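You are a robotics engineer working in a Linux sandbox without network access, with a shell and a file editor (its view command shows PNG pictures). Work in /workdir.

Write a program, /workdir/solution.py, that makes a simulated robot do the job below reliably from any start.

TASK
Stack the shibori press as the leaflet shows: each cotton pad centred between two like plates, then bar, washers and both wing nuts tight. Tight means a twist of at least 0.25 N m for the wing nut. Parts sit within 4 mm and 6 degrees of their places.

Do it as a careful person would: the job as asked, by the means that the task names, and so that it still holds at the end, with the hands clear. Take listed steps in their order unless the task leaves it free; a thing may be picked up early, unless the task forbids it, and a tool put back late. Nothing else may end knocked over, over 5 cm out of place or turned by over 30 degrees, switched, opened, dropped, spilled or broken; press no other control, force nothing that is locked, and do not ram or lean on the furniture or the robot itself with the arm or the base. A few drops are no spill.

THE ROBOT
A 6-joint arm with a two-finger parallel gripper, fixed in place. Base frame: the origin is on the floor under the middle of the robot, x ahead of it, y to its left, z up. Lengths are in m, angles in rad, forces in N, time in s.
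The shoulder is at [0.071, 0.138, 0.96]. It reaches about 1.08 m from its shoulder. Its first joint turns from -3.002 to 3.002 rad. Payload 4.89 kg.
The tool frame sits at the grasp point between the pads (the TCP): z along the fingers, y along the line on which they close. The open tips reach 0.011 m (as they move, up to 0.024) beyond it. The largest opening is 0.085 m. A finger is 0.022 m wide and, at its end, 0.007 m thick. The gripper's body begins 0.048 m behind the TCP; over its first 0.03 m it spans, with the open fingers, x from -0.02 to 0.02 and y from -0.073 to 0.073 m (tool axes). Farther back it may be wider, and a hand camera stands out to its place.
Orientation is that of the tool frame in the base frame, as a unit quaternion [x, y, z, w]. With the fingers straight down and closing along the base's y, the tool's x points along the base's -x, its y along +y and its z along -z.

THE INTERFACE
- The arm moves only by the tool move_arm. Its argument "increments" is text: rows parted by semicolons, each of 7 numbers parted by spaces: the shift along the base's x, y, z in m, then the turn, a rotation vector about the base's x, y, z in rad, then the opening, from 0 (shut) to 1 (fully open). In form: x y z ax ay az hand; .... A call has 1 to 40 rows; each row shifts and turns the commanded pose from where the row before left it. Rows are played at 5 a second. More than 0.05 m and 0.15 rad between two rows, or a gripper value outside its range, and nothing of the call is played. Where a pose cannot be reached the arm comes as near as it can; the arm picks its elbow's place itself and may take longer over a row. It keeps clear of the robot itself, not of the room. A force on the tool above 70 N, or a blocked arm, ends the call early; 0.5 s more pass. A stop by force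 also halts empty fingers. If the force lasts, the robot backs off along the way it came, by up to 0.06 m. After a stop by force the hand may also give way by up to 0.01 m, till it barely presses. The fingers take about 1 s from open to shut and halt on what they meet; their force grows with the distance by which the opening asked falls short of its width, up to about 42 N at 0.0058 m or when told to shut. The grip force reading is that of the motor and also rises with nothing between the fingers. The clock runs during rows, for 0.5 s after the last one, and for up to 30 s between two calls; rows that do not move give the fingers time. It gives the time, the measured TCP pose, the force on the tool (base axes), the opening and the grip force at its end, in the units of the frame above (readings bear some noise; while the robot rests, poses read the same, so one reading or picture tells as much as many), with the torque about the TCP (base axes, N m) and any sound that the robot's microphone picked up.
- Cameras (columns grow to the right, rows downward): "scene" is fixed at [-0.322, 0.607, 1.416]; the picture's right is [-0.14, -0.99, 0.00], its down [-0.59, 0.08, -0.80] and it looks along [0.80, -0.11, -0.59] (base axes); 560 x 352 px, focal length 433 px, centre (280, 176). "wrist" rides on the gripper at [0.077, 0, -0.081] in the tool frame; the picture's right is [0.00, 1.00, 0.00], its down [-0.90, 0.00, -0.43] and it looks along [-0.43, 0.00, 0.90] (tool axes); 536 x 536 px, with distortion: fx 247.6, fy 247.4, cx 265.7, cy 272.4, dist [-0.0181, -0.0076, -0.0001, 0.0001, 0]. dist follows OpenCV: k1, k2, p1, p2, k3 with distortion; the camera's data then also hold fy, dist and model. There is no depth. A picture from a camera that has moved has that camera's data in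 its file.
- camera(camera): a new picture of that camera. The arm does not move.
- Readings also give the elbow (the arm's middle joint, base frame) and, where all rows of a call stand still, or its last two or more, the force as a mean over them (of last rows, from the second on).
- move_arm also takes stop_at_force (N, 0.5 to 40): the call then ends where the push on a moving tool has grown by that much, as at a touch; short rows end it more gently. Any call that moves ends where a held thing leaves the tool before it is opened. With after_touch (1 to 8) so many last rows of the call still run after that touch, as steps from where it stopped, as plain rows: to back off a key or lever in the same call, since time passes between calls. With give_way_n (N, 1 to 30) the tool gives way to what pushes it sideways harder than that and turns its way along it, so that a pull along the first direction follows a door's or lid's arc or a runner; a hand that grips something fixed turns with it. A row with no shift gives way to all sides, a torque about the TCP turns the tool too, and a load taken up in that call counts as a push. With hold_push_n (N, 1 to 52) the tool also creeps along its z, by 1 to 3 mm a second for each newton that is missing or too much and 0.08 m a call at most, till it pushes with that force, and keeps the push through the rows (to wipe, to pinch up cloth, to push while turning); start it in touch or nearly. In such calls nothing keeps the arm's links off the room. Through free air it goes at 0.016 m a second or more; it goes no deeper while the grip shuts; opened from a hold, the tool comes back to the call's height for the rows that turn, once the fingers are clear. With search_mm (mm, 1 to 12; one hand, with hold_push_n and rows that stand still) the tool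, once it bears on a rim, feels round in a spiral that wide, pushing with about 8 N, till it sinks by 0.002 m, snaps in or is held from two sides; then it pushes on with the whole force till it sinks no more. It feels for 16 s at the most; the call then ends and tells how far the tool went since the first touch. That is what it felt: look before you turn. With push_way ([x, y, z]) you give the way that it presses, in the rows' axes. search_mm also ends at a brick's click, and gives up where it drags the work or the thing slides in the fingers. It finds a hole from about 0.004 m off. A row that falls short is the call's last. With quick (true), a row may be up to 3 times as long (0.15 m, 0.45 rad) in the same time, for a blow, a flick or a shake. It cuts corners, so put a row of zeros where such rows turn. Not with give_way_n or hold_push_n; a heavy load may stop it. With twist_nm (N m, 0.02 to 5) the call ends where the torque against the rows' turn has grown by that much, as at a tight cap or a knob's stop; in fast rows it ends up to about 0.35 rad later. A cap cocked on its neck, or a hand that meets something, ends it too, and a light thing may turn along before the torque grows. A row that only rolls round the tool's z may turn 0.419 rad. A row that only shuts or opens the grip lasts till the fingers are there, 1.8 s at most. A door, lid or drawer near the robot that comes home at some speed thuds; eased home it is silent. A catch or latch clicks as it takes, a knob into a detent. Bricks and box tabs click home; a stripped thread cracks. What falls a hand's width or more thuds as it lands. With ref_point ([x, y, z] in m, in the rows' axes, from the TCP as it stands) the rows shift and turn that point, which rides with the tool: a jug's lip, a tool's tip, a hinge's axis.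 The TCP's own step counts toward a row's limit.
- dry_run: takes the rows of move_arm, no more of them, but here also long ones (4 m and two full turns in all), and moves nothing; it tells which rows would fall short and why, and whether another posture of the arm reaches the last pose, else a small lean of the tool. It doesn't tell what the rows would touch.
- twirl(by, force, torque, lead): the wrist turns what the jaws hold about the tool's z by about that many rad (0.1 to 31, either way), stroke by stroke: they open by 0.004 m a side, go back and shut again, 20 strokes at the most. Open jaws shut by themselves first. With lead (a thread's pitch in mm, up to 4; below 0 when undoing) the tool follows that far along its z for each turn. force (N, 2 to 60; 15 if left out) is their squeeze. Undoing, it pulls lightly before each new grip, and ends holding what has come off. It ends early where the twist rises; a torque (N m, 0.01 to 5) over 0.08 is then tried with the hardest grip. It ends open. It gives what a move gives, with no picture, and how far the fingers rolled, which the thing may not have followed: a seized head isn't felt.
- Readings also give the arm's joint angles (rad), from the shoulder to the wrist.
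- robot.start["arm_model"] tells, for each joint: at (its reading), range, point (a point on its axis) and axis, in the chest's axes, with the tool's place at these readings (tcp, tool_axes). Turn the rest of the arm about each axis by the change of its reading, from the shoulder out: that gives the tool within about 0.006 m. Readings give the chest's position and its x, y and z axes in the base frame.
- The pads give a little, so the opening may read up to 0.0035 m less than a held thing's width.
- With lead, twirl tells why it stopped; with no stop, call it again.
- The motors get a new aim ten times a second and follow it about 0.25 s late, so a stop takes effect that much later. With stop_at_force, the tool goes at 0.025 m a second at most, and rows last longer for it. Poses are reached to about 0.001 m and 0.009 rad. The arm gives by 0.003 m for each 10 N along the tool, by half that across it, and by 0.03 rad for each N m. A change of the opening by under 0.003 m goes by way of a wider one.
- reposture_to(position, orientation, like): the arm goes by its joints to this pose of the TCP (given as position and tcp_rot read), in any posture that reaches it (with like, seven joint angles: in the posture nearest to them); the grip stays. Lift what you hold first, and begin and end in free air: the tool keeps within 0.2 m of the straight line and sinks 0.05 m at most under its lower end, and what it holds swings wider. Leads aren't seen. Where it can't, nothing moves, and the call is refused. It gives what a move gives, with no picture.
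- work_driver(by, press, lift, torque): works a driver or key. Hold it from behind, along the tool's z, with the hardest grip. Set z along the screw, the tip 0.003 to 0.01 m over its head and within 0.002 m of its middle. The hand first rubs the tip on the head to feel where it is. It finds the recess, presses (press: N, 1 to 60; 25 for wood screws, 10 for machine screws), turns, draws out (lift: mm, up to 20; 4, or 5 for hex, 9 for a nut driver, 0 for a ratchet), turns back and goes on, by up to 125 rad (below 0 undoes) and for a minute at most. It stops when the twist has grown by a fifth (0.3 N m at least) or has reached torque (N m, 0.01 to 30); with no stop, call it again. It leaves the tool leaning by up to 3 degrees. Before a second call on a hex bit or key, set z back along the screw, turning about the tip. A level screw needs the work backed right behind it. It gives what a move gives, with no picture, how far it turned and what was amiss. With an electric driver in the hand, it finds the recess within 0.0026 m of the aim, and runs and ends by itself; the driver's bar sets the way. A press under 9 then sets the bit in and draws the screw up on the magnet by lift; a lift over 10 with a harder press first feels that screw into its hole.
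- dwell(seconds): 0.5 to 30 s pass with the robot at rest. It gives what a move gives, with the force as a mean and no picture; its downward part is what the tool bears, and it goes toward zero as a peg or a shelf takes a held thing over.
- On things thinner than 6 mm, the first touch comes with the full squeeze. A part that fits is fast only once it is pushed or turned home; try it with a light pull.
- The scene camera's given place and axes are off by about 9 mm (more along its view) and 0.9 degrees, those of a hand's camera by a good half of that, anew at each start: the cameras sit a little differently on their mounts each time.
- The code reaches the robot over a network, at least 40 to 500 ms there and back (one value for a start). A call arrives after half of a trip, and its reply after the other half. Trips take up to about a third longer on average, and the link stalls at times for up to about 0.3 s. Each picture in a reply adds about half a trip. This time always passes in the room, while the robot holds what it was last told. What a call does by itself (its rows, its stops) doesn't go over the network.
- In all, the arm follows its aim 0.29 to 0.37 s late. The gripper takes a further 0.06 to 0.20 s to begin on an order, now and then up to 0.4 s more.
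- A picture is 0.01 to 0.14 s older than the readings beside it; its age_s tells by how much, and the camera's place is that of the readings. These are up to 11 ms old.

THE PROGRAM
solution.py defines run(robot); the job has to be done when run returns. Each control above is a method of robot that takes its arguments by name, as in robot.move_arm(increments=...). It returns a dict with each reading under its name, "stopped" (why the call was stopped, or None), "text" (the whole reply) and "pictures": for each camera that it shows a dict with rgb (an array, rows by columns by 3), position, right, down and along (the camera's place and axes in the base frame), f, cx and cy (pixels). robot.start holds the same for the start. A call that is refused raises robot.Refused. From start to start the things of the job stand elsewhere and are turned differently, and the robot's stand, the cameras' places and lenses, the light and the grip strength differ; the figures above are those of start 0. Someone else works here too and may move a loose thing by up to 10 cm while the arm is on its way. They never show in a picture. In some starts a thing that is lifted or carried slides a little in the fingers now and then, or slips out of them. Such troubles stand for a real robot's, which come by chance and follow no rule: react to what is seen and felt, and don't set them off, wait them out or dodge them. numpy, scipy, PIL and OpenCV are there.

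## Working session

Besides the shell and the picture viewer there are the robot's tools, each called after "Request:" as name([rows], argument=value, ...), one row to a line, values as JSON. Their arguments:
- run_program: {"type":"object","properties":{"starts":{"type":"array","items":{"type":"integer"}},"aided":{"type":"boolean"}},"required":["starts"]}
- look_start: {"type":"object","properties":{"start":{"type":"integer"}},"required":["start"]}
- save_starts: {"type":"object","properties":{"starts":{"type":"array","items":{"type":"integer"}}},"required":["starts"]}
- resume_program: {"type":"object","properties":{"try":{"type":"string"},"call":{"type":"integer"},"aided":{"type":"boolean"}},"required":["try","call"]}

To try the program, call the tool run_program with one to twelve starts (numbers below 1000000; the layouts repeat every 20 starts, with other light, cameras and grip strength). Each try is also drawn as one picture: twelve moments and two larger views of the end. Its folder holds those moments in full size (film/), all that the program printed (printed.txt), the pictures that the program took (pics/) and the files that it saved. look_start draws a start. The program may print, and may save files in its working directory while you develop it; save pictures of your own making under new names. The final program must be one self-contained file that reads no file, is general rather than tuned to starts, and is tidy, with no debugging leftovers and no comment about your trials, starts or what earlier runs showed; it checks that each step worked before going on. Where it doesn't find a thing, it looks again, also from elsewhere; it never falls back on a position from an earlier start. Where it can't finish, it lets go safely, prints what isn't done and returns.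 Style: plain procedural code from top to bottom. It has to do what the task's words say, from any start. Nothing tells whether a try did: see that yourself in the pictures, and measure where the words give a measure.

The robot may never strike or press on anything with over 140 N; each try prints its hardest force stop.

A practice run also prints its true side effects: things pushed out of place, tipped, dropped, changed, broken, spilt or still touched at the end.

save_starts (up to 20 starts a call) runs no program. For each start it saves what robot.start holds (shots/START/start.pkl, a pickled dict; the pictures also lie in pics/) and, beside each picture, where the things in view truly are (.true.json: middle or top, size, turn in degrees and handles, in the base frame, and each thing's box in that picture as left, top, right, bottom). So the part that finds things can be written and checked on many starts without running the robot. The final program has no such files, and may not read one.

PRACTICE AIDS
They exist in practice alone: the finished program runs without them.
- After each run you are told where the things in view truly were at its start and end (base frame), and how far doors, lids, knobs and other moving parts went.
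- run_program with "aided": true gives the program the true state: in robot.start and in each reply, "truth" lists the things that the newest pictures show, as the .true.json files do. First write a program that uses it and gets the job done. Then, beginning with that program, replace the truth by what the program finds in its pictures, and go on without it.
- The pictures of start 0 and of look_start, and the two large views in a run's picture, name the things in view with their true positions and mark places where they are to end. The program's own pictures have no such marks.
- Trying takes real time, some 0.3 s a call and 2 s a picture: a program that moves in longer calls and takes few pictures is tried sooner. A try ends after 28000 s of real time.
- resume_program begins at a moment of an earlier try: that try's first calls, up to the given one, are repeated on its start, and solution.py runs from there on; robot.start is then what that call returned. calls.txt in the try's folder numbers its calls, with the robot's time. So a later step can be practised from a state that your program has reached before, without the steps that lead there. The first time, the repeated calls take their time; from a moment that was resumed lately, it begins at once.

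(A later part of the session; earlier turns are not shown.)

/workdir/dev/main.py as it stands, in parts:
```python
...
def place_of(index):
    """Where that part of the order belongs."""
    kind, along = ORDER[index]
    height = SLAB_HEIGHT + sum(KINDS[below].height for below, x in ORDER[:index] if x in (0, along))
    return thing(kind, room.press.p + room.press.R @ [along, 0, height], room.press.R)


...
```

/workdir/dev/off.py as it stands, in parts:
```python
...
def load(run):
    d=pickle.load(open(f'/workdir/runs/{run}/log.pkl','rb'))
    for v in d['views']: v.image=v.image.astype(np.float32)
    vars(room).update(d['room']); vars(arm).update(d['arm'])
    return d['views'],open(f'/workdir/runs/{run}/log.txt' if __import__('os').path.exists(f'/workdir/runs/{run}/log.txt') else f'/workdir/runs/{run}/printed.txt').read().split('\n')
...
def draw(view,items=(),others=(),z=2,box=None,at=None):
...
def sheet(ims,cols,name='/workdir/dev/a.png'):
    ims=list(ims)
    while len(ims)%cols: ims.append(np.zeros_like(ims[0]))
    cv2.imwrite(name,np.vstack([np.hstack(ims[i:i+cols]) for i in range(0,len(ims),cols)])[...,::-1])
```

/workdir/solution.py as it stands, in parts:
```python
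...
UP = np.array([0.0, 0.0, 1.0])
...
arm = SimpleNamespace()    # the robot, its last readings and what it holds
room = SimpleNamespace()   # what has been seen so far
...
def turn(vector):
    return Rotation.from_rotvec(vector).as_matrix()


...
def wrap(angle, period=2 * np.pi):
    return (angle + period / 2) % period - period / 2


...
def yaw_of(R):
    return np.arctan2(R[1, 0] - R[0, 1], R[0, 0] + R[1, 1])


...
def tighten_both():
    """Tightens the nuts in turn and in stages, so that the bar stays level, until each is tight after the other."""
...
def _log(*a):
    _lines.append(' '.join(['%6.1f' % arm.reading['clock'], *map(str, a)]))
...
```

View /workdir/dev/a.png

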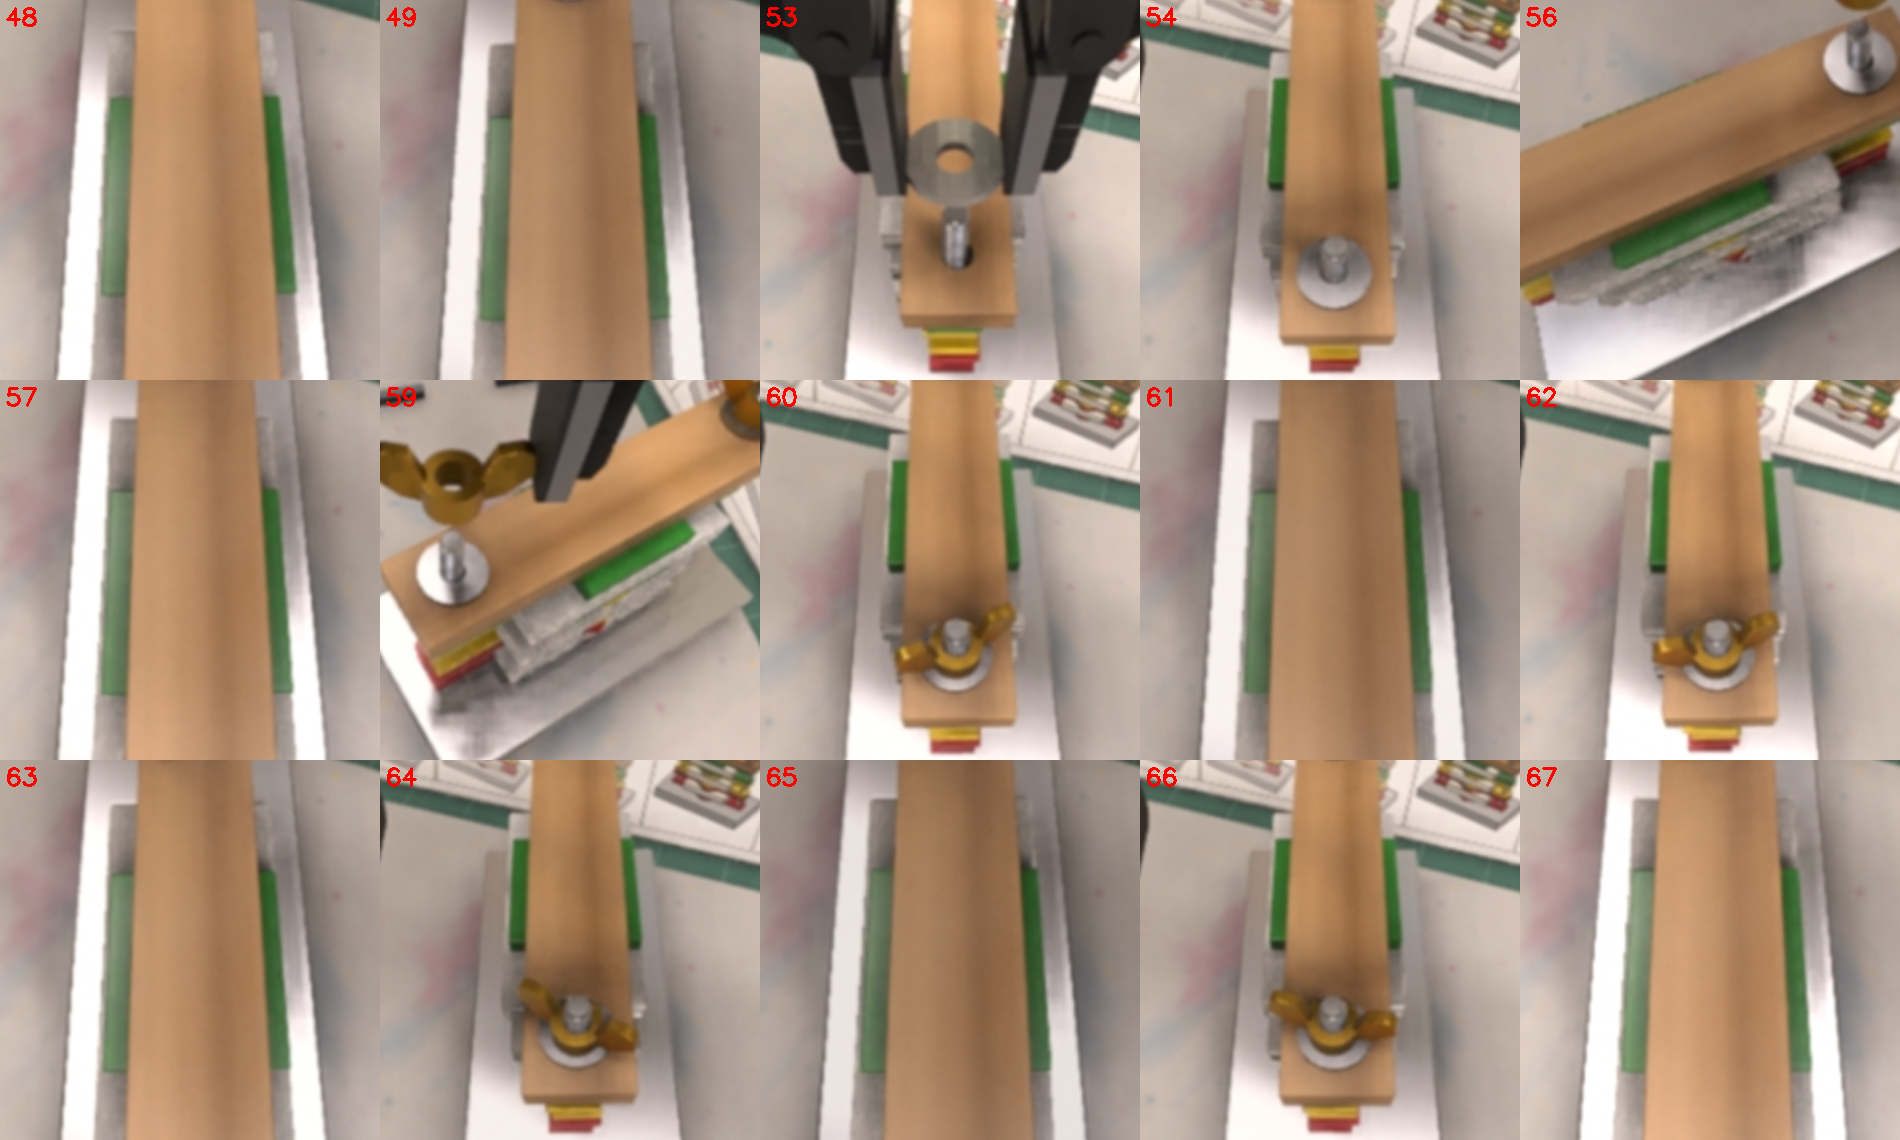

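```bash
cd /workdir/dev; cat > p77.py <<'E'
from off import *
views,lines=load('037_start77')
ims=[]
g=place_of(4)
for k in [53,54,59,60,62,64,66,70]:
    im=draw(views[k],[],z=5,box=(480,480),at=g.p+g.R@[0.05,0,0.007]).copy()
    cv2.putText(im,str(k),(5,25),0,0.8,(255,0,0),2)
    ims.append(im)
sheet(ims,4)
E
python3 p77.py; sed -n 284,410p ../runs/037_start77/log.txt | cut -c1-150
```

```text
1149.5 inspect 14 nut(537.5 553.7 877.4 y-179.9 t0.0 s0.79) (array([ 0.4,  0.3, -0. ]), True)
1160.8    settle [-0.  -0.2 -0.3] [0.  0.  0.3] p[537.1 554.1 905.2] F[-0.7 -0.3 -0.2] M[0.0, -0.01, -0.03] gap51.3 
1163.2 grip_nut True p[537.1 553.4 905.6] F[ 0.1 -2.9  0.6] M[-0.08, 0.05, -0.05] gap16.2 
1163.2 run_down nut(537.1 553.9 877.4 y-179.9 t0.0 s0.78) p[537.1 553.4 905.6] F[ 0.1 -2.9  0.6] M[-0.08, 0.05, -0.05] gap16.2 
1164.1    roll -0.08 w-0.76 p[537.1 553.5 905.5] F[-0.2 -0.5 -0.7] M[-0.03, -0.01, 0.03] gap16.2 
1165.1    roll -0.08 w-0.83 p[537.1 553.5 905.5] F[ 0.2 -0.2  3.1] M[0.02, 0.05, 0.03] gap16.2 
1166.0    roll -0.08 w-0.91 p[537.1 553.5 905.5] F[-1.  -0.3  4.3] M[-0.05, 0.07, 0.04] gap16.2 
1167.0    roll -0.08 w-0.99 p[537.1 553.6 905.5] F[-1.3 -0.2  4.4] M[-0.01, 0.05, 0.04] gap16.2 
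1167.9    roll -0.08 w-1.07 p[537.1 553.6 905.5] F[-0.6 -0.5  5.2] M[-0.03, 0.02, 0.06] gap16.2 
1168.8    roll -0.08 w-1.15 p[537.1 553.6 905.5] F[-0.1 -0.2  3.7] M[0.01, 0.02, 0.06] gap16.2 
1169.8    roll -0.08 w-1.23 p[537.1 553.7 905.4] F[0.1 0.1 5.1] M[-0.02, 0.03, 0.04] gap16.2 
1177.5 regrip None p[538.  553.2 904.6] F[-0.2 -2.6 -0.2] M[-0.02, 0.0, 0.05] gap15.8 
1178.4    roll -0.08 w1.83 p[538.  553.2 904.6] F[-0.8 -0.8  0.5] M[0.0, -0.01, 0.05] gap15.8 
1179.3    roll -0.08 w1.75 p[537.9 553.2 904.6] F[-0.2 -0.6  1.9] M[-0.03, 0.02, 0.06] gap15.8 
1180.3    roll -0.08 w1.67 p[537.6 553.2 904.5] F[0.5 1.  3.5] M[0.0, 0.0, 0.02] gap15.8 
1181.2    roll -0.08 w1.58 p[537.6 553.2 904.5] F[-0.3  0.2  0.7] M[0.02, 0.01, 0.05] gap15.8 
1182.2    roll -0.08 w1.50 p[537.6 553.2 904.5] F[-0.2  0.7 -0.2] M[0.03, -0.01, 0.02] gap15.8 
1183.1    roll -0.08 w1.42 p[537.6 553.2 904.4] F[-0.5  0.  -0.1] M[0.02, 0.02, 0.04] gap15.8 
1184.1    roll -0.08 w1.35 p[537.6 553.2 904.4] F[-0.3 -3.7  0.2] M[0.04, -0.01, -0.01] gap15.8 
1185.0    roll -0.08 w1.27 p[537.5 553.2 904.4] F[-0.3 -2.9  2.4] M[0.03, 0.02, 0.04] gap15.8 
1186.0    roll -0.08 w1.18 p[537.5 553.2 904.4] F[ 2.5 -3.   1.6] M[-0.01, 0.05, 0.07] gap15.8 
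1186.9    roll -0.08 w1.11 p[537.5 553.3 904.4] F[-1.2 -0.6  3.7] M[-0.01, 0.0, 0.05] gap15.8 
1187.9    roll -0.08 w1.03 p[537.4 553.2 904.4] F[-0.1 -0.5  2.4] M[0.0, 0.02, -0.01] gap15.8 
1188.8    roll -0.08 w0.95 p[537.4 553.2 904.4] F[-0.3  0.1  2.3] M[-0.01, 0.0, 0.06] gap15.8 
1189.8    roll -0.08 w0.87 p[537.4 553.2 904.3] F[-0.5 -0.7  2.6] M[0.0, -0.02, -0.01] gap15.8 
1190.7    roll -0.08 w0.78 p[537.4 553.2 904.3] F[-0.2 -0.4  1.1] M[0.0, 0.01, 0.05] gap15.8 
1191.7    roll -0.08 w0.71 p[537.4 553.2 904.3] F[-0.4 -0.5  3.2] M[0.01, -0.01, 0.02] gap15.8 
1192.6    roll -0.08 w0.63 p[537.4 553.2 904.3] F[-0.4  0.5  2.7] M[-0.05, 0.05, 0.04] gap15.8 
1193.5    roll -0.08 w0.55 p[537.4 553.2 904.3] F[ 0.3 -0.5 -0.1] M[0.05, -0.01, 0.04] gap15.8 
1194.5    roll -0.08 w0.47 p[537.3 553.2 904.3] F[-0.4 -0.5 -0.5] M[0.0, 0.03, 0.03] gap15.8 
1195.4    roll -0.08 w0.39 p[537.3 553.3 904.2] F[-0.4  0.6 -1.4] M[0.01, 0.0, 0.06] gap15.8 
1196.4    roll -0.08 w0.31 p[537.3 553.3 904.2] F[-0.9  0.5 -0.7] M[0.01, -0.01, -0.01] gap15.8 
1197.3    roll -0.08 w0.23 p[537.3 553.3 904.2] F[-0.7 -3.6  0.8] M[-0.02, -0.07, 0.05] gap15.8 
1198.3    roll -0.08 w0.15 p[537.3 553.3 904.2] F[-1.  -0.1 -0.6] M[-0.03, -0.05, 0.05] gap15.8 
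1200.2    roll -0.08 w0.07 p[537.3 553.3 904.2] F[ 0.3 -0.7 -2.3] M[0.0, -0.02, 0.06] gap15.8 
1201.1    roll -0.08 w-0.01 p[537.3 553.3 904.2] F[-0.4 -0.4 -4. ] M[0.03, 0.02, 0.06] gap15.8 
1202.1    roll -0.08 w-0.09 p[537.3 553.3 904.1] F[ 0.   2.7 -0.1] M[-0.04, -0.02, 0.06] gap15.8 
1203.0    roll -0.08 w-0.17 p[537.3 553.3 904.1] F[-0.7 -0.1 -1. ] M[0.0, 0.0, 0.05] gap15.8 
1204.0    roll -0.08 w-0.25 p[537.3 553.3 904.1] F[-0.8 -0.8 -3. ] M[-0.04, 0.0, 0.05] gap15.8 
1205.8    roll -0.08 w-0.33 p[537.3 553.4 904.1] F[-0.4 -1.1  0.1] M[0.01, -0.01, -0.01] gap15.8 
1206.8    roll -0.08 w-0.41 p[537.3 553.4 904.1] F[-0.2  0.2 -3.2] M[-0.02, 0.0, 0.03] gap15.8 
1207.8    roll -0.08 w-0.49 p[537.3 553.4 904.1] F[-1.3 -0.7 -3.3] M[0.02, 0.0, 0.03] gap15.8 
1208.7    roll -0.08 w-0.57 p[537.3 553.4 904.1] F[-0.8 -0.6 -0.9] M[-0.01, 0.02, 0.08] gap15.8 
1211.4    twist 0.010 wrist -0.57
1212.4    roll -0.08 w-0.65 p[537.3 553.4 904. ] F[-0.1 -0.6  0. ] M[0.0, 0.03, 0.03] gap15.8 
1213.3    roll -0.08 w-0.73 p[537.3 553.4 904. ] F[-0.6  2.3 -0.3] M[0.0, 0.0, 0.04] gap15.8 
1214.3    roll -0.08 w-0.82 p[537.3 553.4 904. ] F[-1.1 -0.3 -0.2] M[0.01, -0.02, 0.03] gap15.8 
1215.2    roll -0.08 w-0.89 p[537.3 553.5 904. ] F[0.1 0.2 0.4] M[0.01, -0.03, 0.0] gap15.8 
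1216.2    roll -0.08 w-0.98 p[537.3 553.5 904. ] F[-0.1 -0.8 -0.1] M[0.01, -0.05, 0.05] gap15.8 
1217.1    roll -0.08 w-1.05 p[537.3 553.5 904. ] F[-0.2  0.  -0.3] M[-0.01, 0.04, 0.02] gap15.8 
1218.1    roll -0.08 w-1.13 p[537.4 553.5 904. ] F[-2.4 -0.9 -0.3] M[-0.01, 0.0, 0.05] gap15.8 
1219.0    roll -0.08 w-1.21 p[537.4 553.5 903.9] F[ 0.  -0.1  0. ] M[-0.03, 0.04, 0.05] gap15.8 
1227.0 regrip None p[538.1 553.2 903.9] F[ 2.6  2.5 -0.4] M[0.02, -0.01, -0.03] gap15.9 
1228.0    roll -0.08 w1.85 p[538.1 553.1 903.9] F[ 2.9  4.2 -0.4] M[-0.01, 0.0, 0.07] gap15.9 
1228.9    roll -0.08 w1.77 p[538.1 553.1 903.8] F[ 0.   0.5 -0.3] M[0.02, -0.01, 0.09] gap15.9 
1231.7    twist 0.030 wrist 1.77
1232.6    roll -0.08 w1.69 p[538.  553.  903.8] F[3.1 0.9 0.4] M[-0.02, 0.03, 0.02] gap15.9 
1233.6    roll -0.08 w1.61 p[538.  553.  903.8] F[-0.9 -3.3  1. ] M[-0.01, -0.01, 0.06] gap15.9 
1234.5    roll -0.08 w1.53 p[537.9 553.  903.8] F[ 0.6 -2.2  0.1] M[0.04, -0.09, 0.09] gap15.9 
1237.3    twist 0.040 wrist 1.53
1238.2    roll -0.08 w1.45 p[537.9 553.1 903.8] F[ 1.2 -2.8  0.2] M[0.03, -0.05, 0.07] gap15.9 
1239.2    roll -0.08 w1.37 p[537.9 553.  903.8] F[-0.1 -2.6 -0.4] M[-0.14, -0.01, 0.03] gap15.9 
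1240.1    roll -0.08 w1.29 p[537.8 553.  903.8] F[ 2.7 -3.3 -0.2] M[-0.04, -0.03, 0.05] gap15.9 
1241.1    roll -0.08 w1.21 p[537.7 553.  903.7] F[ 3.1  0.  -0.1] M[0.0, -0.04, 0.1] gap15.9 
1243.8    twist 0.010 wrist 1.21
1244.7    roll -0.08 w1.13 p[537.6 553.  903.7] F[ 4.   0.4 -0.8] M[0.01, 0.02, 0.05] gap15.9 
1245.7    roll -0.08 w1.05 p[537.5 552.9 903.4] F[ 0.8  0.  -0.6] M[0.05, -0.03, 0.1] gap15.9 
1248.4    twist -0.020 wrist 1.05
1249.4    roll -0.08 w0.97 p[537.5 552.9 903.4] F[ 0.5  0.6 -0.4] M[-0.01, -0.06, 0.1] gap15.9 
1252.1    twist 0.050 wrist 0.97
1253.2    roll -0.08 w0.89 p[537.4 552.8 903.4] F[-0.5  3.4  0.6] M[0.14, -0.06, 0.09] gap15.9 
1255.9    twist -0.050 wrist 0.89
1256.8    roll -0.08 w0.81 p[537.4 552.6 903.3] F[ 0.1  3.6 -0.1] M[0.08, 0.0, 0.11] gap15.9 
1259.6    twist 0.010 wrist 0.81
1260.5    roll -0.08 w0.74 p[537.3 552.4 903.3] F[-0.2  0.5 -2.3] M[0.07, -0.02, 0.09] gap15.9 
1263.3    twist -0.040 wrist 0.73
1264.2    roll -0.08 w0.65 p[537.3 552.5 903.4] F[-0.3  0.8 -2.9] M[0.04, 0.13, -0.01] gap15.6 
1265.2    roll -0.08 w0.57 p[537.3 552.6 903.4] F[-3.2  1.9  0.5] M[0.0, 0.11, 0.04] gap15.6 
1266.2    roll -0.08 w0.49 p[537.3 552.9 903.4] F[-2.7  0.3 -1. ] M[0.02, -0.03, -0.06] gap15.6 
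1267.2    roll -0.08 w0.41 p[537.5 553.2 903.4] F[-4.  -0.3  1.6] M[0.0, 0.07, 0.0] gap15.1 
1268.1    roll -0.08 w0.33 p[537.3 553.  903.4] F[-1.8  3.3  0.5] M[-0.01, 0.04, 0.06] gap14.8 
1269.0    roll -0.08 w0.25 p[537.2 552.9 903.4] F[-0.4  0.5  0.2] M[0.03, 0.0, 0.1] gap14.8 
1271.8    twist -0.040 wrist 0.25
1272.7    roll -0.08 w0.17 p[537.2 553.  903.4] F[-2.3 -0.3  0.9] M[-0.07, 0.05, 0.11] gap14.8 
1275.5    twist -0.050 wrist 0.17
1276.4    roll -0.08 w0.09 p[537.4 553.1 903.4] F[-4.2 -1.4 -0.4] M[-0.02, 0.08, 0.05] gap14.8 
1277.4    roll -0.08 w0.01 p[537.3 553.1 903.4] F[-0.1  0.5 -0.1] M[0.09, -0.09, 0.06] gap14.8 
1278.3    roll -0.08 w-0.07 p[537.3 553.1 903.4] F[-0.5  0.2 -0.5] M[0.08, -0.07, 0.04] gap14.8 
1279.3    roll -0.08 w-0.15 p[537.2 553.1 903.4] F[1.8 0.2 1.4] M[-0.07, 0.07, 0.0] gap14.8 
1280.2    roll -0.08 w-0.23 p[537.2 553.2 903.4] F[-0.4 -0.4 -0.7] M[0.05, 0.01, 0.09] gap14.8 
1283.0    twist 0.010 wrist -0.23
1283.9    roll -0.08 w-0.31 p[537.2 553.2 903.3] F[-0.2  2.9  0.9] M[0.0, -0.02, 0.03] gap14.8 
1284.9    roll -0.08 w-0.39 p[537.1 553.2 903.4] F[1.  4.5 0.2] M[0.05, -0.09, -0.05] gap14.8 
1286.8    roll -0.08 w-0.47 p[537.2 553.3 903.5] F[-1.3 -0.2 -0.3] M[-0.07, -0.05, 0.0] gap14.8 
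1287.8    roll -0.08 w-0.55 p[537.2 553.3 903.5] F[0.4 1.5 1.5] M[-0.07, 0.09, 0.11] gap14.8 
1290.5    twist 0.080 wrist -0.55
1290.5 tighten True nut(537.1 553.9 876.2 y-170.8 t0.0 s0.78) p[537.2 553.2 903.7] F[1.3 4.4 0.5] M[0.03, -0.04, 0.08] gap14.8 
1299.7    pic 62
1299.7    conf nut(473.5 429.4 877.4 y-12.0 t0.0 s0.77) True
1299.7 inspect 14 nut(473.5 429.4 877.4 y-12.0 t0.0 s0.77) (array([-0.4,  0.1, -0. ]), True)
1309.0    settle [-0.1 -0.1 -0.1] [-0.1  0.  -0.2] p[473.7 429.2 905. ] F[-0.1 -0.2 -0.6] M[-0.04, 0.04, 0.0] gap51.2 
1311.1 grip_nut True p[473.6 428.7 905. ] F[-0.5 -1.5  0.1] M[-0.06, 0.08, 0.03] gap15.9 
1311.1 run_down nut(473.6 429.1 877.4 y-12.0 t0.0 s0.80) p[473.6 428.7 905. ] F[-0.5 -1.5  0.1] M[-0.06, 0.08, 0.03] gap15.9 
1312.1    roll -0.08 w-0.87 p[473.6 428.7 904.9] F[-0.5 -0.2 -0.8] M[0.16, -0.11, 0.1] gap15.9 
1314.8    twist -0.070 wrist -0.87
1315.9    roll -0.08 w-0.94 p[473.6 428.7 904.9] F[ 0.4  0.5 -0.5] M[0.07, -0.1, 0.04] gap15.9 
1316.9    roll -0.08 w-1.02 p[473.6 428.7 904.9] F[-2.2 -0.6 -0.2] M[0.05, -0.03, 0.06] gap15.9 
1317.8    roll -0.08 w-1.10 p[473.8 428.7 904.9] F[-3.7 -0.4  0.2] M[-0.09, 0.01, 0.02] gap15.9 
1319.7    roll -0.08 w-1.19 p[473.9 428.8 905. ] F[ 0.5 -0.1  0.2] M[-0.06, 0.03, -0.05] gap15.8 
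1320.7    roll -0.08 w-1.26 p[473.8 428.9 905.1] F[-0.3  0.2  2.1] M[0.06, -0.03, 0.01] gap15.8 
1328.9 regrip None p[473.2 429.5 905. ] F[ 0.3  1.9 -1.3] M[0.22, -0.12, -0.05] gap15.1 
1329.8    roll -0.08 w1.79 p[473.2 429.6 905. ] F[0.6 0.8 0.7] M[0.15, -0.08, -0.04] gap14.8 
1330.8    roll -0.08 w1.72 p[473.2 429.7 905. ] F[-0.5  0.2  1. ] M[0.08, -0.08, -0.04] gap14.8 
1331.7    roll -0.08 w1.64 p[473.2 429.7 904.9] F[-0.1 -0.3  0.7] M[0.11, -0.06, 0.03] gap14.8 
1332.7    roll -0.08 w1.56 p[473.2 429.7 904.9] F[ 1.8  0.  -0.7] M[0.11, -0.14, 0.05] gap14.8 
1333.6    roll -0.08 w1.48 p[473.3 429.9 904.9] F[ 0.4 -4.9  0.3] M[0.07, 0.06, 0.05] gap14.8 
1334.5    roll -0.08 w1.40 p[473.3 429.9 904.9] F[ 1.9 -0.3  0.4] M[0.11, -0.13, 0.05] gap14.8 
1335.5    roll -0.08 w1.32 p[473.3 429.9 904.9] F[-0.6 -0.1  5.3] M[-0.18, 0.19, 0.06] gap14.8 
1336.4    roll -0.08 w1.24 p[473.4 429.8 904.8] F[1.5 0.8 0.6] M[0.13, -0.12, 0.12] gap14.8 
1339.2    twist 0.080 wrist 1.24
1339.2 tighten True nut(473.6 429.1 877.2 y-76.0 t0.0 s0.80) p[473.5 429.8 904.9] F[ 0.   0.  -0.3] M[0.03, 0.0, 0.08] gap14.8 
1346.8    pic 63
1346.8    conf nut(537.4 553.6 876.2 y-166.7 t0.0 s0.73) True
1346.8 inspect 14 nut(537.4 553.6 876.2 y-166.7 t0.0 s0.73) (array([ 0.1,  0.4, -0. ]), True)
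1357.7    settle [ 0.1 -0.   0.1] [-0.   0.1 -0.3] p[537.  553.9 903.6] F[ 0.1 -0.3 -0.2] M[0.04, 0.02, -0.04] gap51.3 
1360.0 grip_nut True p[537.4 553.5 903.8] F[-1.  -2.7  4.3] M[-0.02, 0.01, -0.02] gap15.8 
1360.0 run_down nut(537.1 553.9 876.2 y-166.7 t0.0 s0.78) p[537.4 553.5 903.8] F[-1.  -2.7  4.3] M[-0.02, 0.01, -0.02] gap15.8 
```

View /workdir/dev/a.png

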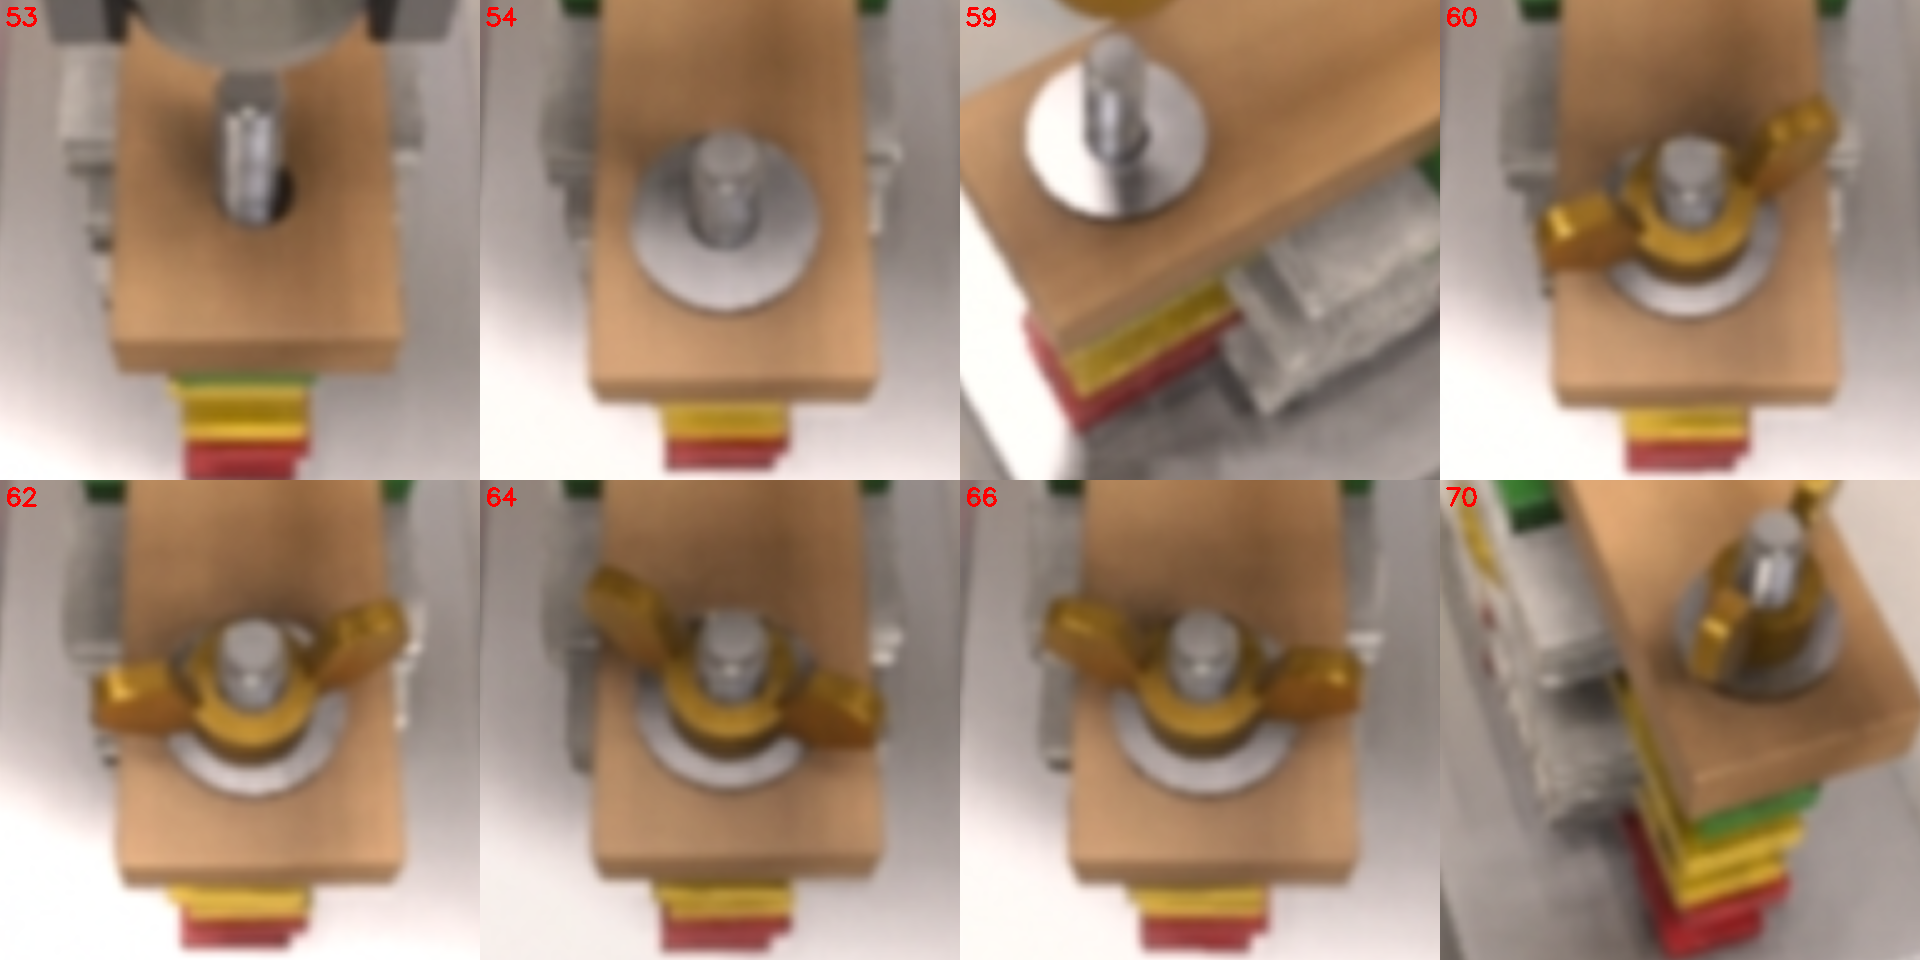

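```bash
cd /workdir/runs; for d in $(grep -l "PADS END" */log.txt | xargs -n1 dirname); do echo "$d $(grep 'PADS END' $d/log.txt | cut -c18-) | $(awk '/twist/{t=$3} /tighten /{printf "%s/%s@%s ", t, $6, $1}' $d/log.txt)"; done
```

```text
024_start41  [0.1 1.1] -1.5 s0.46 [0.8 1.4] -3.1 s0.58 [-1.1  0.1] -0.5 s0.71 | 0.090/876.7@1133.5 0.100/877.5@1218.9 0.200/876.6@1245.9 0.160/877.3@1302.3 0.560/876.4@1373.0 1.030/877.1@1427.0 0.590/876.3@1464.4 
024_start42  [-1.2  1.3] -0.2 s0.61 [0.2 2.4] -0.0 s0.61 [-1.2  2.4] 2.9 s0.58 | 0.100/876.3@1646.7 0.080/877.2@1702.0 0.180/876.1@1778.7 0.170/876.8@1889.3 0.550/875.7@1990.8 0.680/876.6@2028.9 1.130/875.6@2068.2 
024_start43  [0.4 1.5] 0.1 s0.47 [ 1.  -2.1] -0.6 s0.53 [-2.4  0.4] -1.5 s0.52 | 0.080/876.5@1523.2 0.080/877.5@1557.6 0.160/876.2@1617.2 0.380/876.8@1724.4 0.520/875.8@1828.5 0.640/876.7@1862.6 0.550/875.6@1914.2 
024_start44  [-0.1 -0.1] -0.3 s0.59 [-0.6 -0.3] -0.4 s0.63 [-0.8 -0.8] -1.4 s0.64 | 0.100/876.1@1088.3 0.100/876.8@1170.4 0.170/876.0@1206.6 0.350/876.5@1281.4 0.560/875.6@1360.6 1.110/876.4@1390.2 0.530/875.5@1427.6 
024_start45  [1.2 1. ] -0.3 s0.70 [0.3 0.9] -0.7 s0.69 [-0.8 -1.2] -0.7 s0.64 | 0.090/876.3@1725.5 0.080/876.8@1851.9 0.170/876.1@1926.5 0.200/876.5@2003.5 0.520/875.7@2114.8 0.600/876.4@2174.5 0.590/875.6@2219.6 
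024_start46  [-0.5 -0.6] -0.9 s0.46 [1.8 2.4] -0.2 s0.64 [-2.1 -0.1] -0.9 s0.53 | 0.140/875.8@1444.0 0.090/876.6@1528.5 0.570/875.2@1681.7 0.160/876.0@1804.3 0.750/874.9@1887.8 0.770/875.4@1977.4 0.610/874.8@2020.3 
024_start48  [-1.7  0.3] 1.1 s0.54 [0.7 2.1] 0.2 s0.71 [ 0.2 -0.6] -0.4 s0.70 | 0.090/876.7@1131.8 0.080/877.3@1195.2 0.180/876.5@1255.8 0.160/877.0@1320.0 0.720/876.1@1411.6 0.730/876.8@1449.0 0.800/876.0@1486.4 
024_start49  [-0.1  0.8] 0.2 s0.64 [ 1.5 -0.5] -0.3 s0.69 [ 0.7 -0.5] -0.4 s0.67 | 0.080/876.5@1172.1 0.110/876.8@1262.0 0.170/876.3@1313.0 0.160/876.6@1369.3 0.810/875.9@1445.0 0.600/876.5@1471.1 0.590/875.8@1499.7 
024_start55  [-0.6  0.3] 0.8 s0.66 [0.2 0.2] 0.6 s0.52 [-0.2  0.4] 0.1 s0.50 | 0.080/876.8@1274.9 0.090/877.6@1336.0 0.170/876.6@1400.2 0.160/877.1@1520.0 0.510/876.3@1608.8 0.760/877.0@1651.8 0.580/876.2@1681.9 
025_start56  [-0.6  2. ] -0.3 s0.56 [ 0.2 -0. ] 0.2 s0.53 [-1.9  0.5] -0.6 s0.65 | 
025_start57  [ 0.2 -1.9] -0.1 s0.57 [-1. -1.] -0.7 s0.65 [-1.3 -2.1] 0.1 s0.67 | 
025_start59  [-0.7 -1.1] -0.1 s0.54 [1.5 1.3] 0.1 s0.61 [0.8 0.8] -0.4 s0.61 | 
025_start60  [0.7 1.6] 0.5 s0.69 [-0.3 -0.3] -0.7 s0.61 [0.  0.1] 0.2 s0.53 | 
025_start67  [0.3 1.5] -0.3 s0.61 [0.9 0.9] -0.2 s0.68 [ 0.7 -0.2] 0.1 s0.59 | 
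025_start68  [-0.1  0.4] 0.1 s0.66 [-0.4 -0.5] -0.5 s0.57 [0.1 0.2] -1.1 s0.59 | 
025_start70  [-0.5  1.2] 0.3 s0.78 [-0.6  0.3] 0.4 s0.78 [-0.9  0.1] 0.6 s0.66 | 
029_start51  [-0.3  0.5] -0.0 s0.59 [-0.4 -0.5] -0.6 s0.70 [0.2 0.3] -0.2 s0.66 | 
029_start53  [0.6 0.9] -0.5 s0.63 [ 0.2 -0.8] -1.0 s0.59 [0.5 0.6] 0.5 s0.59 | 
029_start58  [-0.3  0.9] -0.2 s0.66 [1.5 0.8] 0.4 s0.58 [0.3 0.8] -0.3 s0.56 | 
029_start61  [-0.2  0.2] -1.0 s0.37 [-0.4 -0.1] -0.5 s0.50 [0.7 0.2] 0.1 s0.66 | 
029_start62  [ 1.9 -0.4] -0.5 s0.71 [-0.   0.1] -0.1 s0.76 [ 1.3 -0. ] -0.1 s0.62 | 
029_start64  [-0.2  1.3] 1.4 s0.58 [-1.   2.4] 0.5 s0.70 [-0.  -0.4] -0.7 s0.67 | 
029_start66  [-0.3  2. ] 0.2 s0.66 [0.7 0.7] -0.2 s0.53 [0.8 0.3] -0.0 s0.63 | 
029_start69  [-0.3  1. ] 0.8 s0.59 [1.  1.2] -0.0 s0.61 [-1.4  1. ] -0.8 s0.63 | 
037_start71  [ 1.  -1.1] -0.5 s0.59 [0.4 1.2] 0.0 s0.69 [ 0.  -0.1] -0.6 s0.70 | 0.080/876.2@1305.2 0.080/876.7@1428.3 0.170/876.1@1484.5 0.160/876.5@1550.9 0.540/875.6@1661.3 0.770/876.2@1733.2 0.640/875.5@1765.5 
037_start72  [0.5 0.1] 0.3 s0.51 [0.2 0.4] -0.4 s0.64 [-1. -1.] 0.4 s0.57 | 0.130/876.7@1350.2 0.080/877.6@1398.0 0.190/876.6@1440.7 0.350/877.0@1551.0 0.620/876.2@1652.7 0.930/876.9@1687.2 0.850/876.1@1727.2 
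037_start73  [0.6 1.5] -0.1 s0.63 [1.7 2.6] 0.1 s0.73 [-0.6  1.3] -0.7 s0.53 | 0.090/876.5@1419.3 0.100/877.3@1490.2 0.160/876.4@1530.7 0.200/876.8@1640.0 0.890/876.0@1765.7 0.710/876.7@1807.0 1.180/875.9@1848.2 
037_start74  [-0.9 -0.6] -1.0 s0.56 [ 0.1 -0.1] 0.6 s0.64 [-0.1 -1. ] 0.1 s0.54 | 0.090/876.1@1385.9 0.080/877.1@1436.3 0.190/876.1@1470.2 0.170/876.6@1584.2 0.510/875.9@1645.1 0.620/876.4@1680.2 0.520/875.8@1712.3 
037_start75  [-1.3  1.1] 1.8 s0.48 [0.6 1. ] -1.4 s0.49 [-0.8  0.5] 0.3 s0.47 | 0.090/876.7@1349.7 0.090/877.1@1441.2 0.180/876.5@1506.9 0.170/876.8@1596.0 0.520/876.2@1689.0 0.840/876.6@1739.3 0.570/876.1@1787.4 
037_start76  [-0.2  0.1] -0.3 s0.54 [-0.5  1. ] 0.4 s0.61 [-2.  -0.1] -1.0 s0.62 | 0.080/876.1@1566.6 0.100/876.8@1617.3 0.160/875.8@1671.6 0.170/876.4@1764.8 0.550/875.5@1859.4 0.940/876.2@1898.5 0.520/875.4@1943.6 
037_start77  [0.3 0.3] -0.8 s0.53 [0.3 0.4] -2.1 s0.42 [-0.3  0.6] -0.3 s0.58 | 0.080/876.2@1290.5 0.080/877.2@1339.2 0.170/876.1@1391.4 0.200/877.0@1432.4 0.660/875.9@1478.5 0.710/876.5@1537.8 0.560/875.8@1578.0 
037_start78  [-0.1  0.2] -0.8 s0.56 [1.2 1.9] -1.1 s0.73 [-0.3 -0.1] -0.6 s0.64 | 0.090/876.7@1312.1 0.090/877.4@1366.5 0.210/876.5@1416.7 0.180/877.0@1496.2 0.680/876.0@1618.6 0.670/876.8@1663.5 0.650/875.9@1698.4 
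037_start79  [-1.2  0.1] -0.2 s0.68 [0.5 0.4] -0.1 s0.66 [ 0.4 -0.3] -0.6 s0.53 | 0.080/876.4@1355.1 0.080/877.0@1452.4 0.230/876.2@1503.0 0.850/876.6@1590.7 0.530/875.9@1682.5 1.020/876.5@1719.0 0.530/875.8@1758.9 
037_start80  [-1.9  1.3] 0.6 s0.67 [0.2 1.2] -0.1 s0.72 [-1.8 -0.4] -0.8 s0.65 | 0.020/876.0@1298.2 0.100/876.6@1410.9 0.160/875.7@1498.4 0.170/876.5@1552.6 0.540/875.3@1657.5 0.560/876.2@1731.4 0.570/875.2@1767.5 
037_start81  [-1.   1.1] -1.7 s0.42 [-0.1  1.4] -1.3 s0.57 [-1.5  0. ] -0.5 s0.67 | -0.020/875.8@1592.9 0.120/876.8@1648.5 0.210/875.7@1680.6 0.170/876.7@1726.0 0.590/875.6@1771.2 1.020/876.4@1814.2 0.550/875.5@1852.2 
037_start82  [0.5 1.3] -1.1 s0.61 [0.2 1.3] -0.2 s0.67 [-2.2  0.3] -0.7 s0.56 | 0.090/876.5@1229.4 0.080/876.7@1328.8 0.190/876.4@1376.2 0.240/876.5@1462.5 0.550/875.9@1570.5 0.650/876.3@1635.5 0.520/875.8@1679.1 
```

```bash
cd /workdir/dev; cat resume.py; cat b5.py; grep -n -E " (1139|114[0-9]|115[0-9])\.[0-9] s" ../runs/037_start77/calls.txt; ls ../shots | head -3; python3 -c "
import json,glob
f=sorted(glob.glob('/workdir/shots/*/pics/*scene.true.json'))[0]
print(open(f).read()[:900])"
```

```text
"""usage: resume.py RUN BODYFILE [extra files] -> solution.py that restores the state saved by RUN and runs body()"""
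import sys,pickle,base64,re
run,body=sys.argv[1:3]
d=pickle.load(open(f'/workdir/runs/{run}/log.pkl','rb'))
stock=[l for l in open(f'/workdir/runs/{run}/log.txt') if 'STOCK' in l][0]
items=[(k,float(a)/1e3,float(b)/1e3,float(c)/1e3,float(y)) for k,a,b,c,y in re.findall(r'(\w+)\((\S+) (\S+) (\S+) y(\S+)',stock)]
blob=base64.b64encode(pickle.dumps(dict(room=d['room'],arm=d['arm'],stock=items))).decode()
src=open('/workdir/dev/main.py').read()
src+='''

import pickle as _p0, base64 as _b0
_STATE=_p0.loads(_b0.b64decode(%r))
def _rewind(n):
    stock=[thing(k,[a,b,c],turn(np.radians(y)*UP)) for k,a,b,c,y in _STATE['stock']]
    room.rests=[thing('rests',[*i.p[:2],room.level],i.R) for i in stock if i.kind in PLATES]; room.leaflet=thing('leaflet',room.centre,turn(room.yaw*UP))
    room.stack=room.stack[:n]
    stock.sort(key=lambda i: apart(i.p,room.press.p))
    for k,_ in ORDER[:n]: stock.pop([i.kind for i in stock].index(k))
    room.loose=stock
'''%blob+open(body).read()+'''
def run(robot):
    vars(room).update(_STATE['room']); vars(arm).update(_STATE['arm']); arm.robot=robot; arm.held=None; arm.tried=[]; room.pegs=[thing('peg',[a,b,room.level],np.eye(3)) for k,a,b,c,y in _STATE['stock'] if k=='washer']
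    note(robot.start); arm.gap=arm.reading['finger_gap']
    try: body()
    except RuntimeError as e: print(e); _log('ERROR',e)
'''
for f in sys.argv[3:]: src+=open(f).read()
src+=open('/workdir/dev/tail.py').read()
open('/workdir/solution.py','w').write(src)
class _Next(Exception): pass
_SPOTS={'washer':[(-0.01,0.044,None)],
        'nut':[(-0.066,0.034,(0,2)),(0.02,-0.044,(1,3))]}
def _put(kind,x,y,yaws):
    P=room.press; best=None
    for z in np.arange(0.004,0.2,0.004):
        for k,lean in product(yaws or range(4),(0,0.15,-0.15)):
            R=hand(yaw_of(P.R)+k*np.pi/2,lean)
            p=P.p+P.R@[x,y,z+0.022*(abs(x)<0.11 and abs(y)<0.06)]-R@arm.held.p
            if best is None and abs(wrist_turn(p,R))<2.4 and reachable(p,R) and (abs(y)>0.02 or abs(x)>0.1 or z>0.106) and all(clearance(arm.reading['finger_gap']+0.012,p+u*UP,R,surroundings())>0.003 for u in (0,0.02,0.04,0.06,0.1)): best=p,R
        if best: break
    travel(*best); _log('PUT',x,y,z); fingers(arm.reading['finger_gap']+0.012); arm.held=None
    move((np.r_[arm.p[:2],room.level+0.21],arm.R),step=0.01)
    examine(kind,P.p+P.R@[x,y,0],[],0)
    if room.loose and room.loose[0].kind==kind: _log('LIES',P.R.T@(room.loose[0].p-P.p)*1e3)
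_place1=place
def place(index):
    kind=ORDER[index][0]
    if _SPOTS.get(kind):
        _put(kind,*_SPOTS[kind].pop(0)); raise _Next
    return _place1(index)
def run_down(*a): pass
_fa=find_again; _n=[0]
def find_again(kind,n):
    if n>2 and kind=='washer' and n>_n[0]+2 or n>7: raise RuntimeError('lost')
    _fa(kind,n)
def body():
    _rewind(11); room.loose=[x for x in room.loose if x.kind!='washer']
    examine('washer',arm.p,[],0)
    _log('STATE',len(room.stack),*map(_t,room.loose))
    while len(room.stack)<13:
        try: stack_next()
        except _Next: pass
        except RuntimeError:
            if len(room.stack)!=11: raise
            room.stack.append(place_of(11))
    
_range=range

528:528 1139.7 s move_arm
529:529 1141.5 s move_arm
530:530 1143.0 s move_arm
531:531 1144.2 s move_arm
532:532 1146.9 s move_arm
533:533 1147.0 s camera
534:534 1149.5 s move_arm
535:535 1149.5 s camera
536:536 1153.7 s move_arm
537:537 1156.0 s move_arm
538:538 1158.5 s move_arm
539:539 1159.7 s move_arm
0
1
10
{"time_s": 0.0, "things": [{"name": "press base", "centre": [0.599, 0.61, 0.824], "size": [0.2, 0.11, 0.15], "yaw": 142.0, "tilt": 0, "foot_top_z": [0.749, 0.899], "box": [193, 110, 273, 200]}, {"name": "red diamond plate", "centre": [0.359, 0.691, 0.762], "size": [0.166, 0.058, 0.008], "yaw": -45.0, "tilt": 0, "foot_top_z": [0.758, 0.766], "box": [169, 215, 233, 267]}, {"name": "pleated cotton pad", "centre": [0.696, 0.197, 0.756], "size": [0.1, 0.056, 0.014], "yaw": -135.0, "tilt": 0, "foot_top_z": [0.749, 0.763], "box": [358, 126, 399, 149]}, {"name": "red diamond plate", "centre": [0.596, 0.306, 0.762], "size": [0.166, 0.058, 0.008], "yaw": -45.0, "tilt": 0, "foot_top_z": [0.758, 0.766], "box": [331, 143, 369, 177]}, {"name": "yellow round plate", "centre":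 [0.433, 0.765, 0.762], "size": [0.166, 0.056, 0.008], "yaw": -45.0, "tilt": 0, "foot_top_z": [0.758, 0.766], "box": [135, 197, 1
```

```bash
cd /workdir/dev; cat > t_common.py <<'E'
def _truth(tag):
    r=arm.robot.camera(camera='scene')
    P=room.press
    out=[]
    for t in sorted(r.get('truth',[]),key=lambda t:t['centre'][2]):
        if 'pad' in t['name'] or 'bar' in t['name'] or 'round' in t['name']:
            d=P.R.T@(np.array(t['centre'])-P.p)*1e3
            out.append('%s[%.1f %.1f z%.0f y%.0f t%s]'%(t['name'][:3],d[0],d[1],d[2],np.degrees(wrap(np.radians(t['yaw'])-yaw_of(P.R),np.pi)),t['tilt']))
    _log('TRUE',tag,*out, 'nuts %.2f %.2f'%tuple(n.p[2]*1e3 for n in room.stack[12:14]))
_adv=advance; _cnt=[0]
def advance(nut,angle,**k):
    r=_adv(nut,angle,**k); _cnt[0]+=1
    if _cnt[0]%8==0: _truth('adv')
    return r
def _reset():
    for i in (12,13): room.stack[i].p=place_of(i).p.copy(); room.stack[i].R=turn(np.radians({12:180,13:-2.7}[i])*UP)
E
cat t_common.py > b6.py; cat >> b6.py <<'E'
_lg=let_go
def let_go():
    _truth('end of visit'); _lg(); _truth('let go')
    arm.robot.dwell(seconds=15); _truth('after 15 s')
def body():
    _reset(); _truth('start')
    tighten_both()
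    _truth('end')
E
python3 resume.py 037_start77 b6.py; python3 -c "import ast;ast.parse(open('/workdir/solution.py').read())"
```

```text
(no output)
```

Request:
resume_program(try="037_start77", call=533, aided=true)

```text
start 77: the program ran to its end; ended at 1780 s after 380 calls; force stops 0; side effects: none; picture: runs/038_start77/film.png
truly, at the start (base frame, m): press base middle [0.506, 0.491, 0.824], turned 63.0 degrees; red diamond plate middle [0.288, 0.62, 0.762], turned -45.0 degrees; pleated cotton pad middle [0.625, 0.126, 0.756], turned -135.0 degrees; red diamond plate middle [0.525, 0.235, 0.762], turned -45.0 degrees; yellow round plate middle [0.362, 0.695, 0.762], turned -45.0 degrees; pleated cotton pad middle [0.709, 0.21, 0.756], turned -135.0 degrees; yellow round plate middle [0.674, 0.384, 0.762], turned -45.0 degrees; green square plate middle [0.214, 0.546, 0.762], turned -45.0 degrees; pleated cotton pad middle [0.792, 0.293, 0.756], turned -135.0 degrees; green square plate middle [0.599, 0.309, 0.762], turned -45.0 degrees; clamp bar middle [0.377, 0.398, 0.756], turned -45.0 degrees; steel washer middle [0.108, 0.645, 0.759], turned 135.0 degrees; steel washer middle [0.157, 0.695, 0.759], turned 135.0 degrees; wing nut middle [0.21, 0.748, 0.759], turned 135.0 degrees; wing nut middle [0.26, 0.797, 0.759], turned 135.0 degrees; press board middle [0.449, 0.47, 0.751], turned -45.0 degrees
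truly, at the end (base frame, m): press base middle [0.505, 0.491, 0.824], turned 63.0 degrees; red diamond plate middle [0.505, 0.491, 0.775], turned -118.0 degrees; pleated cotton pad middle [0.504, 0.49, 0.846], turned -117.0 degrees; red diamond plate middle [0.506, 0.49, 0.797], turned 63.0 degrees; yellow round plate middle [0.505, 0.493, 0.827], turned -117.0 degrees; pleated cotton pad middle [0.506, 0.492, 0.786], turned -117.0 degrees; yellow round plate middle [0.506, 0.492, 0.805], turned 63.0 degrees; green square plate middle [0.506, 0.491, 0.856], turned -117.0 degrees; pleated cotton pad middle [0.502, 0.483, 0.816], turned -116.0 degrees; green square plate middle [0.506, 0.492, 0.835], turned 63.0 degrees; clamp bar middle [0.506, 0.49, 0.867], turned 63.0 degrees; steel washer middle [0.473, 0.429, 0.876], turned 79.0 degrees; steel washer middle [0.537, 0.553, 0.876], turned 130.0 degrees; wing nut middle [0.538, 0.553, 0.887], turned -1.0 degrees; wing nut middle [0.473, 0.429, 0.888], turned -147.0 degrees; press board middle [0.449, 0.47, 0.751], turned -45.0 degrees
[]
end 1779.8 []
```

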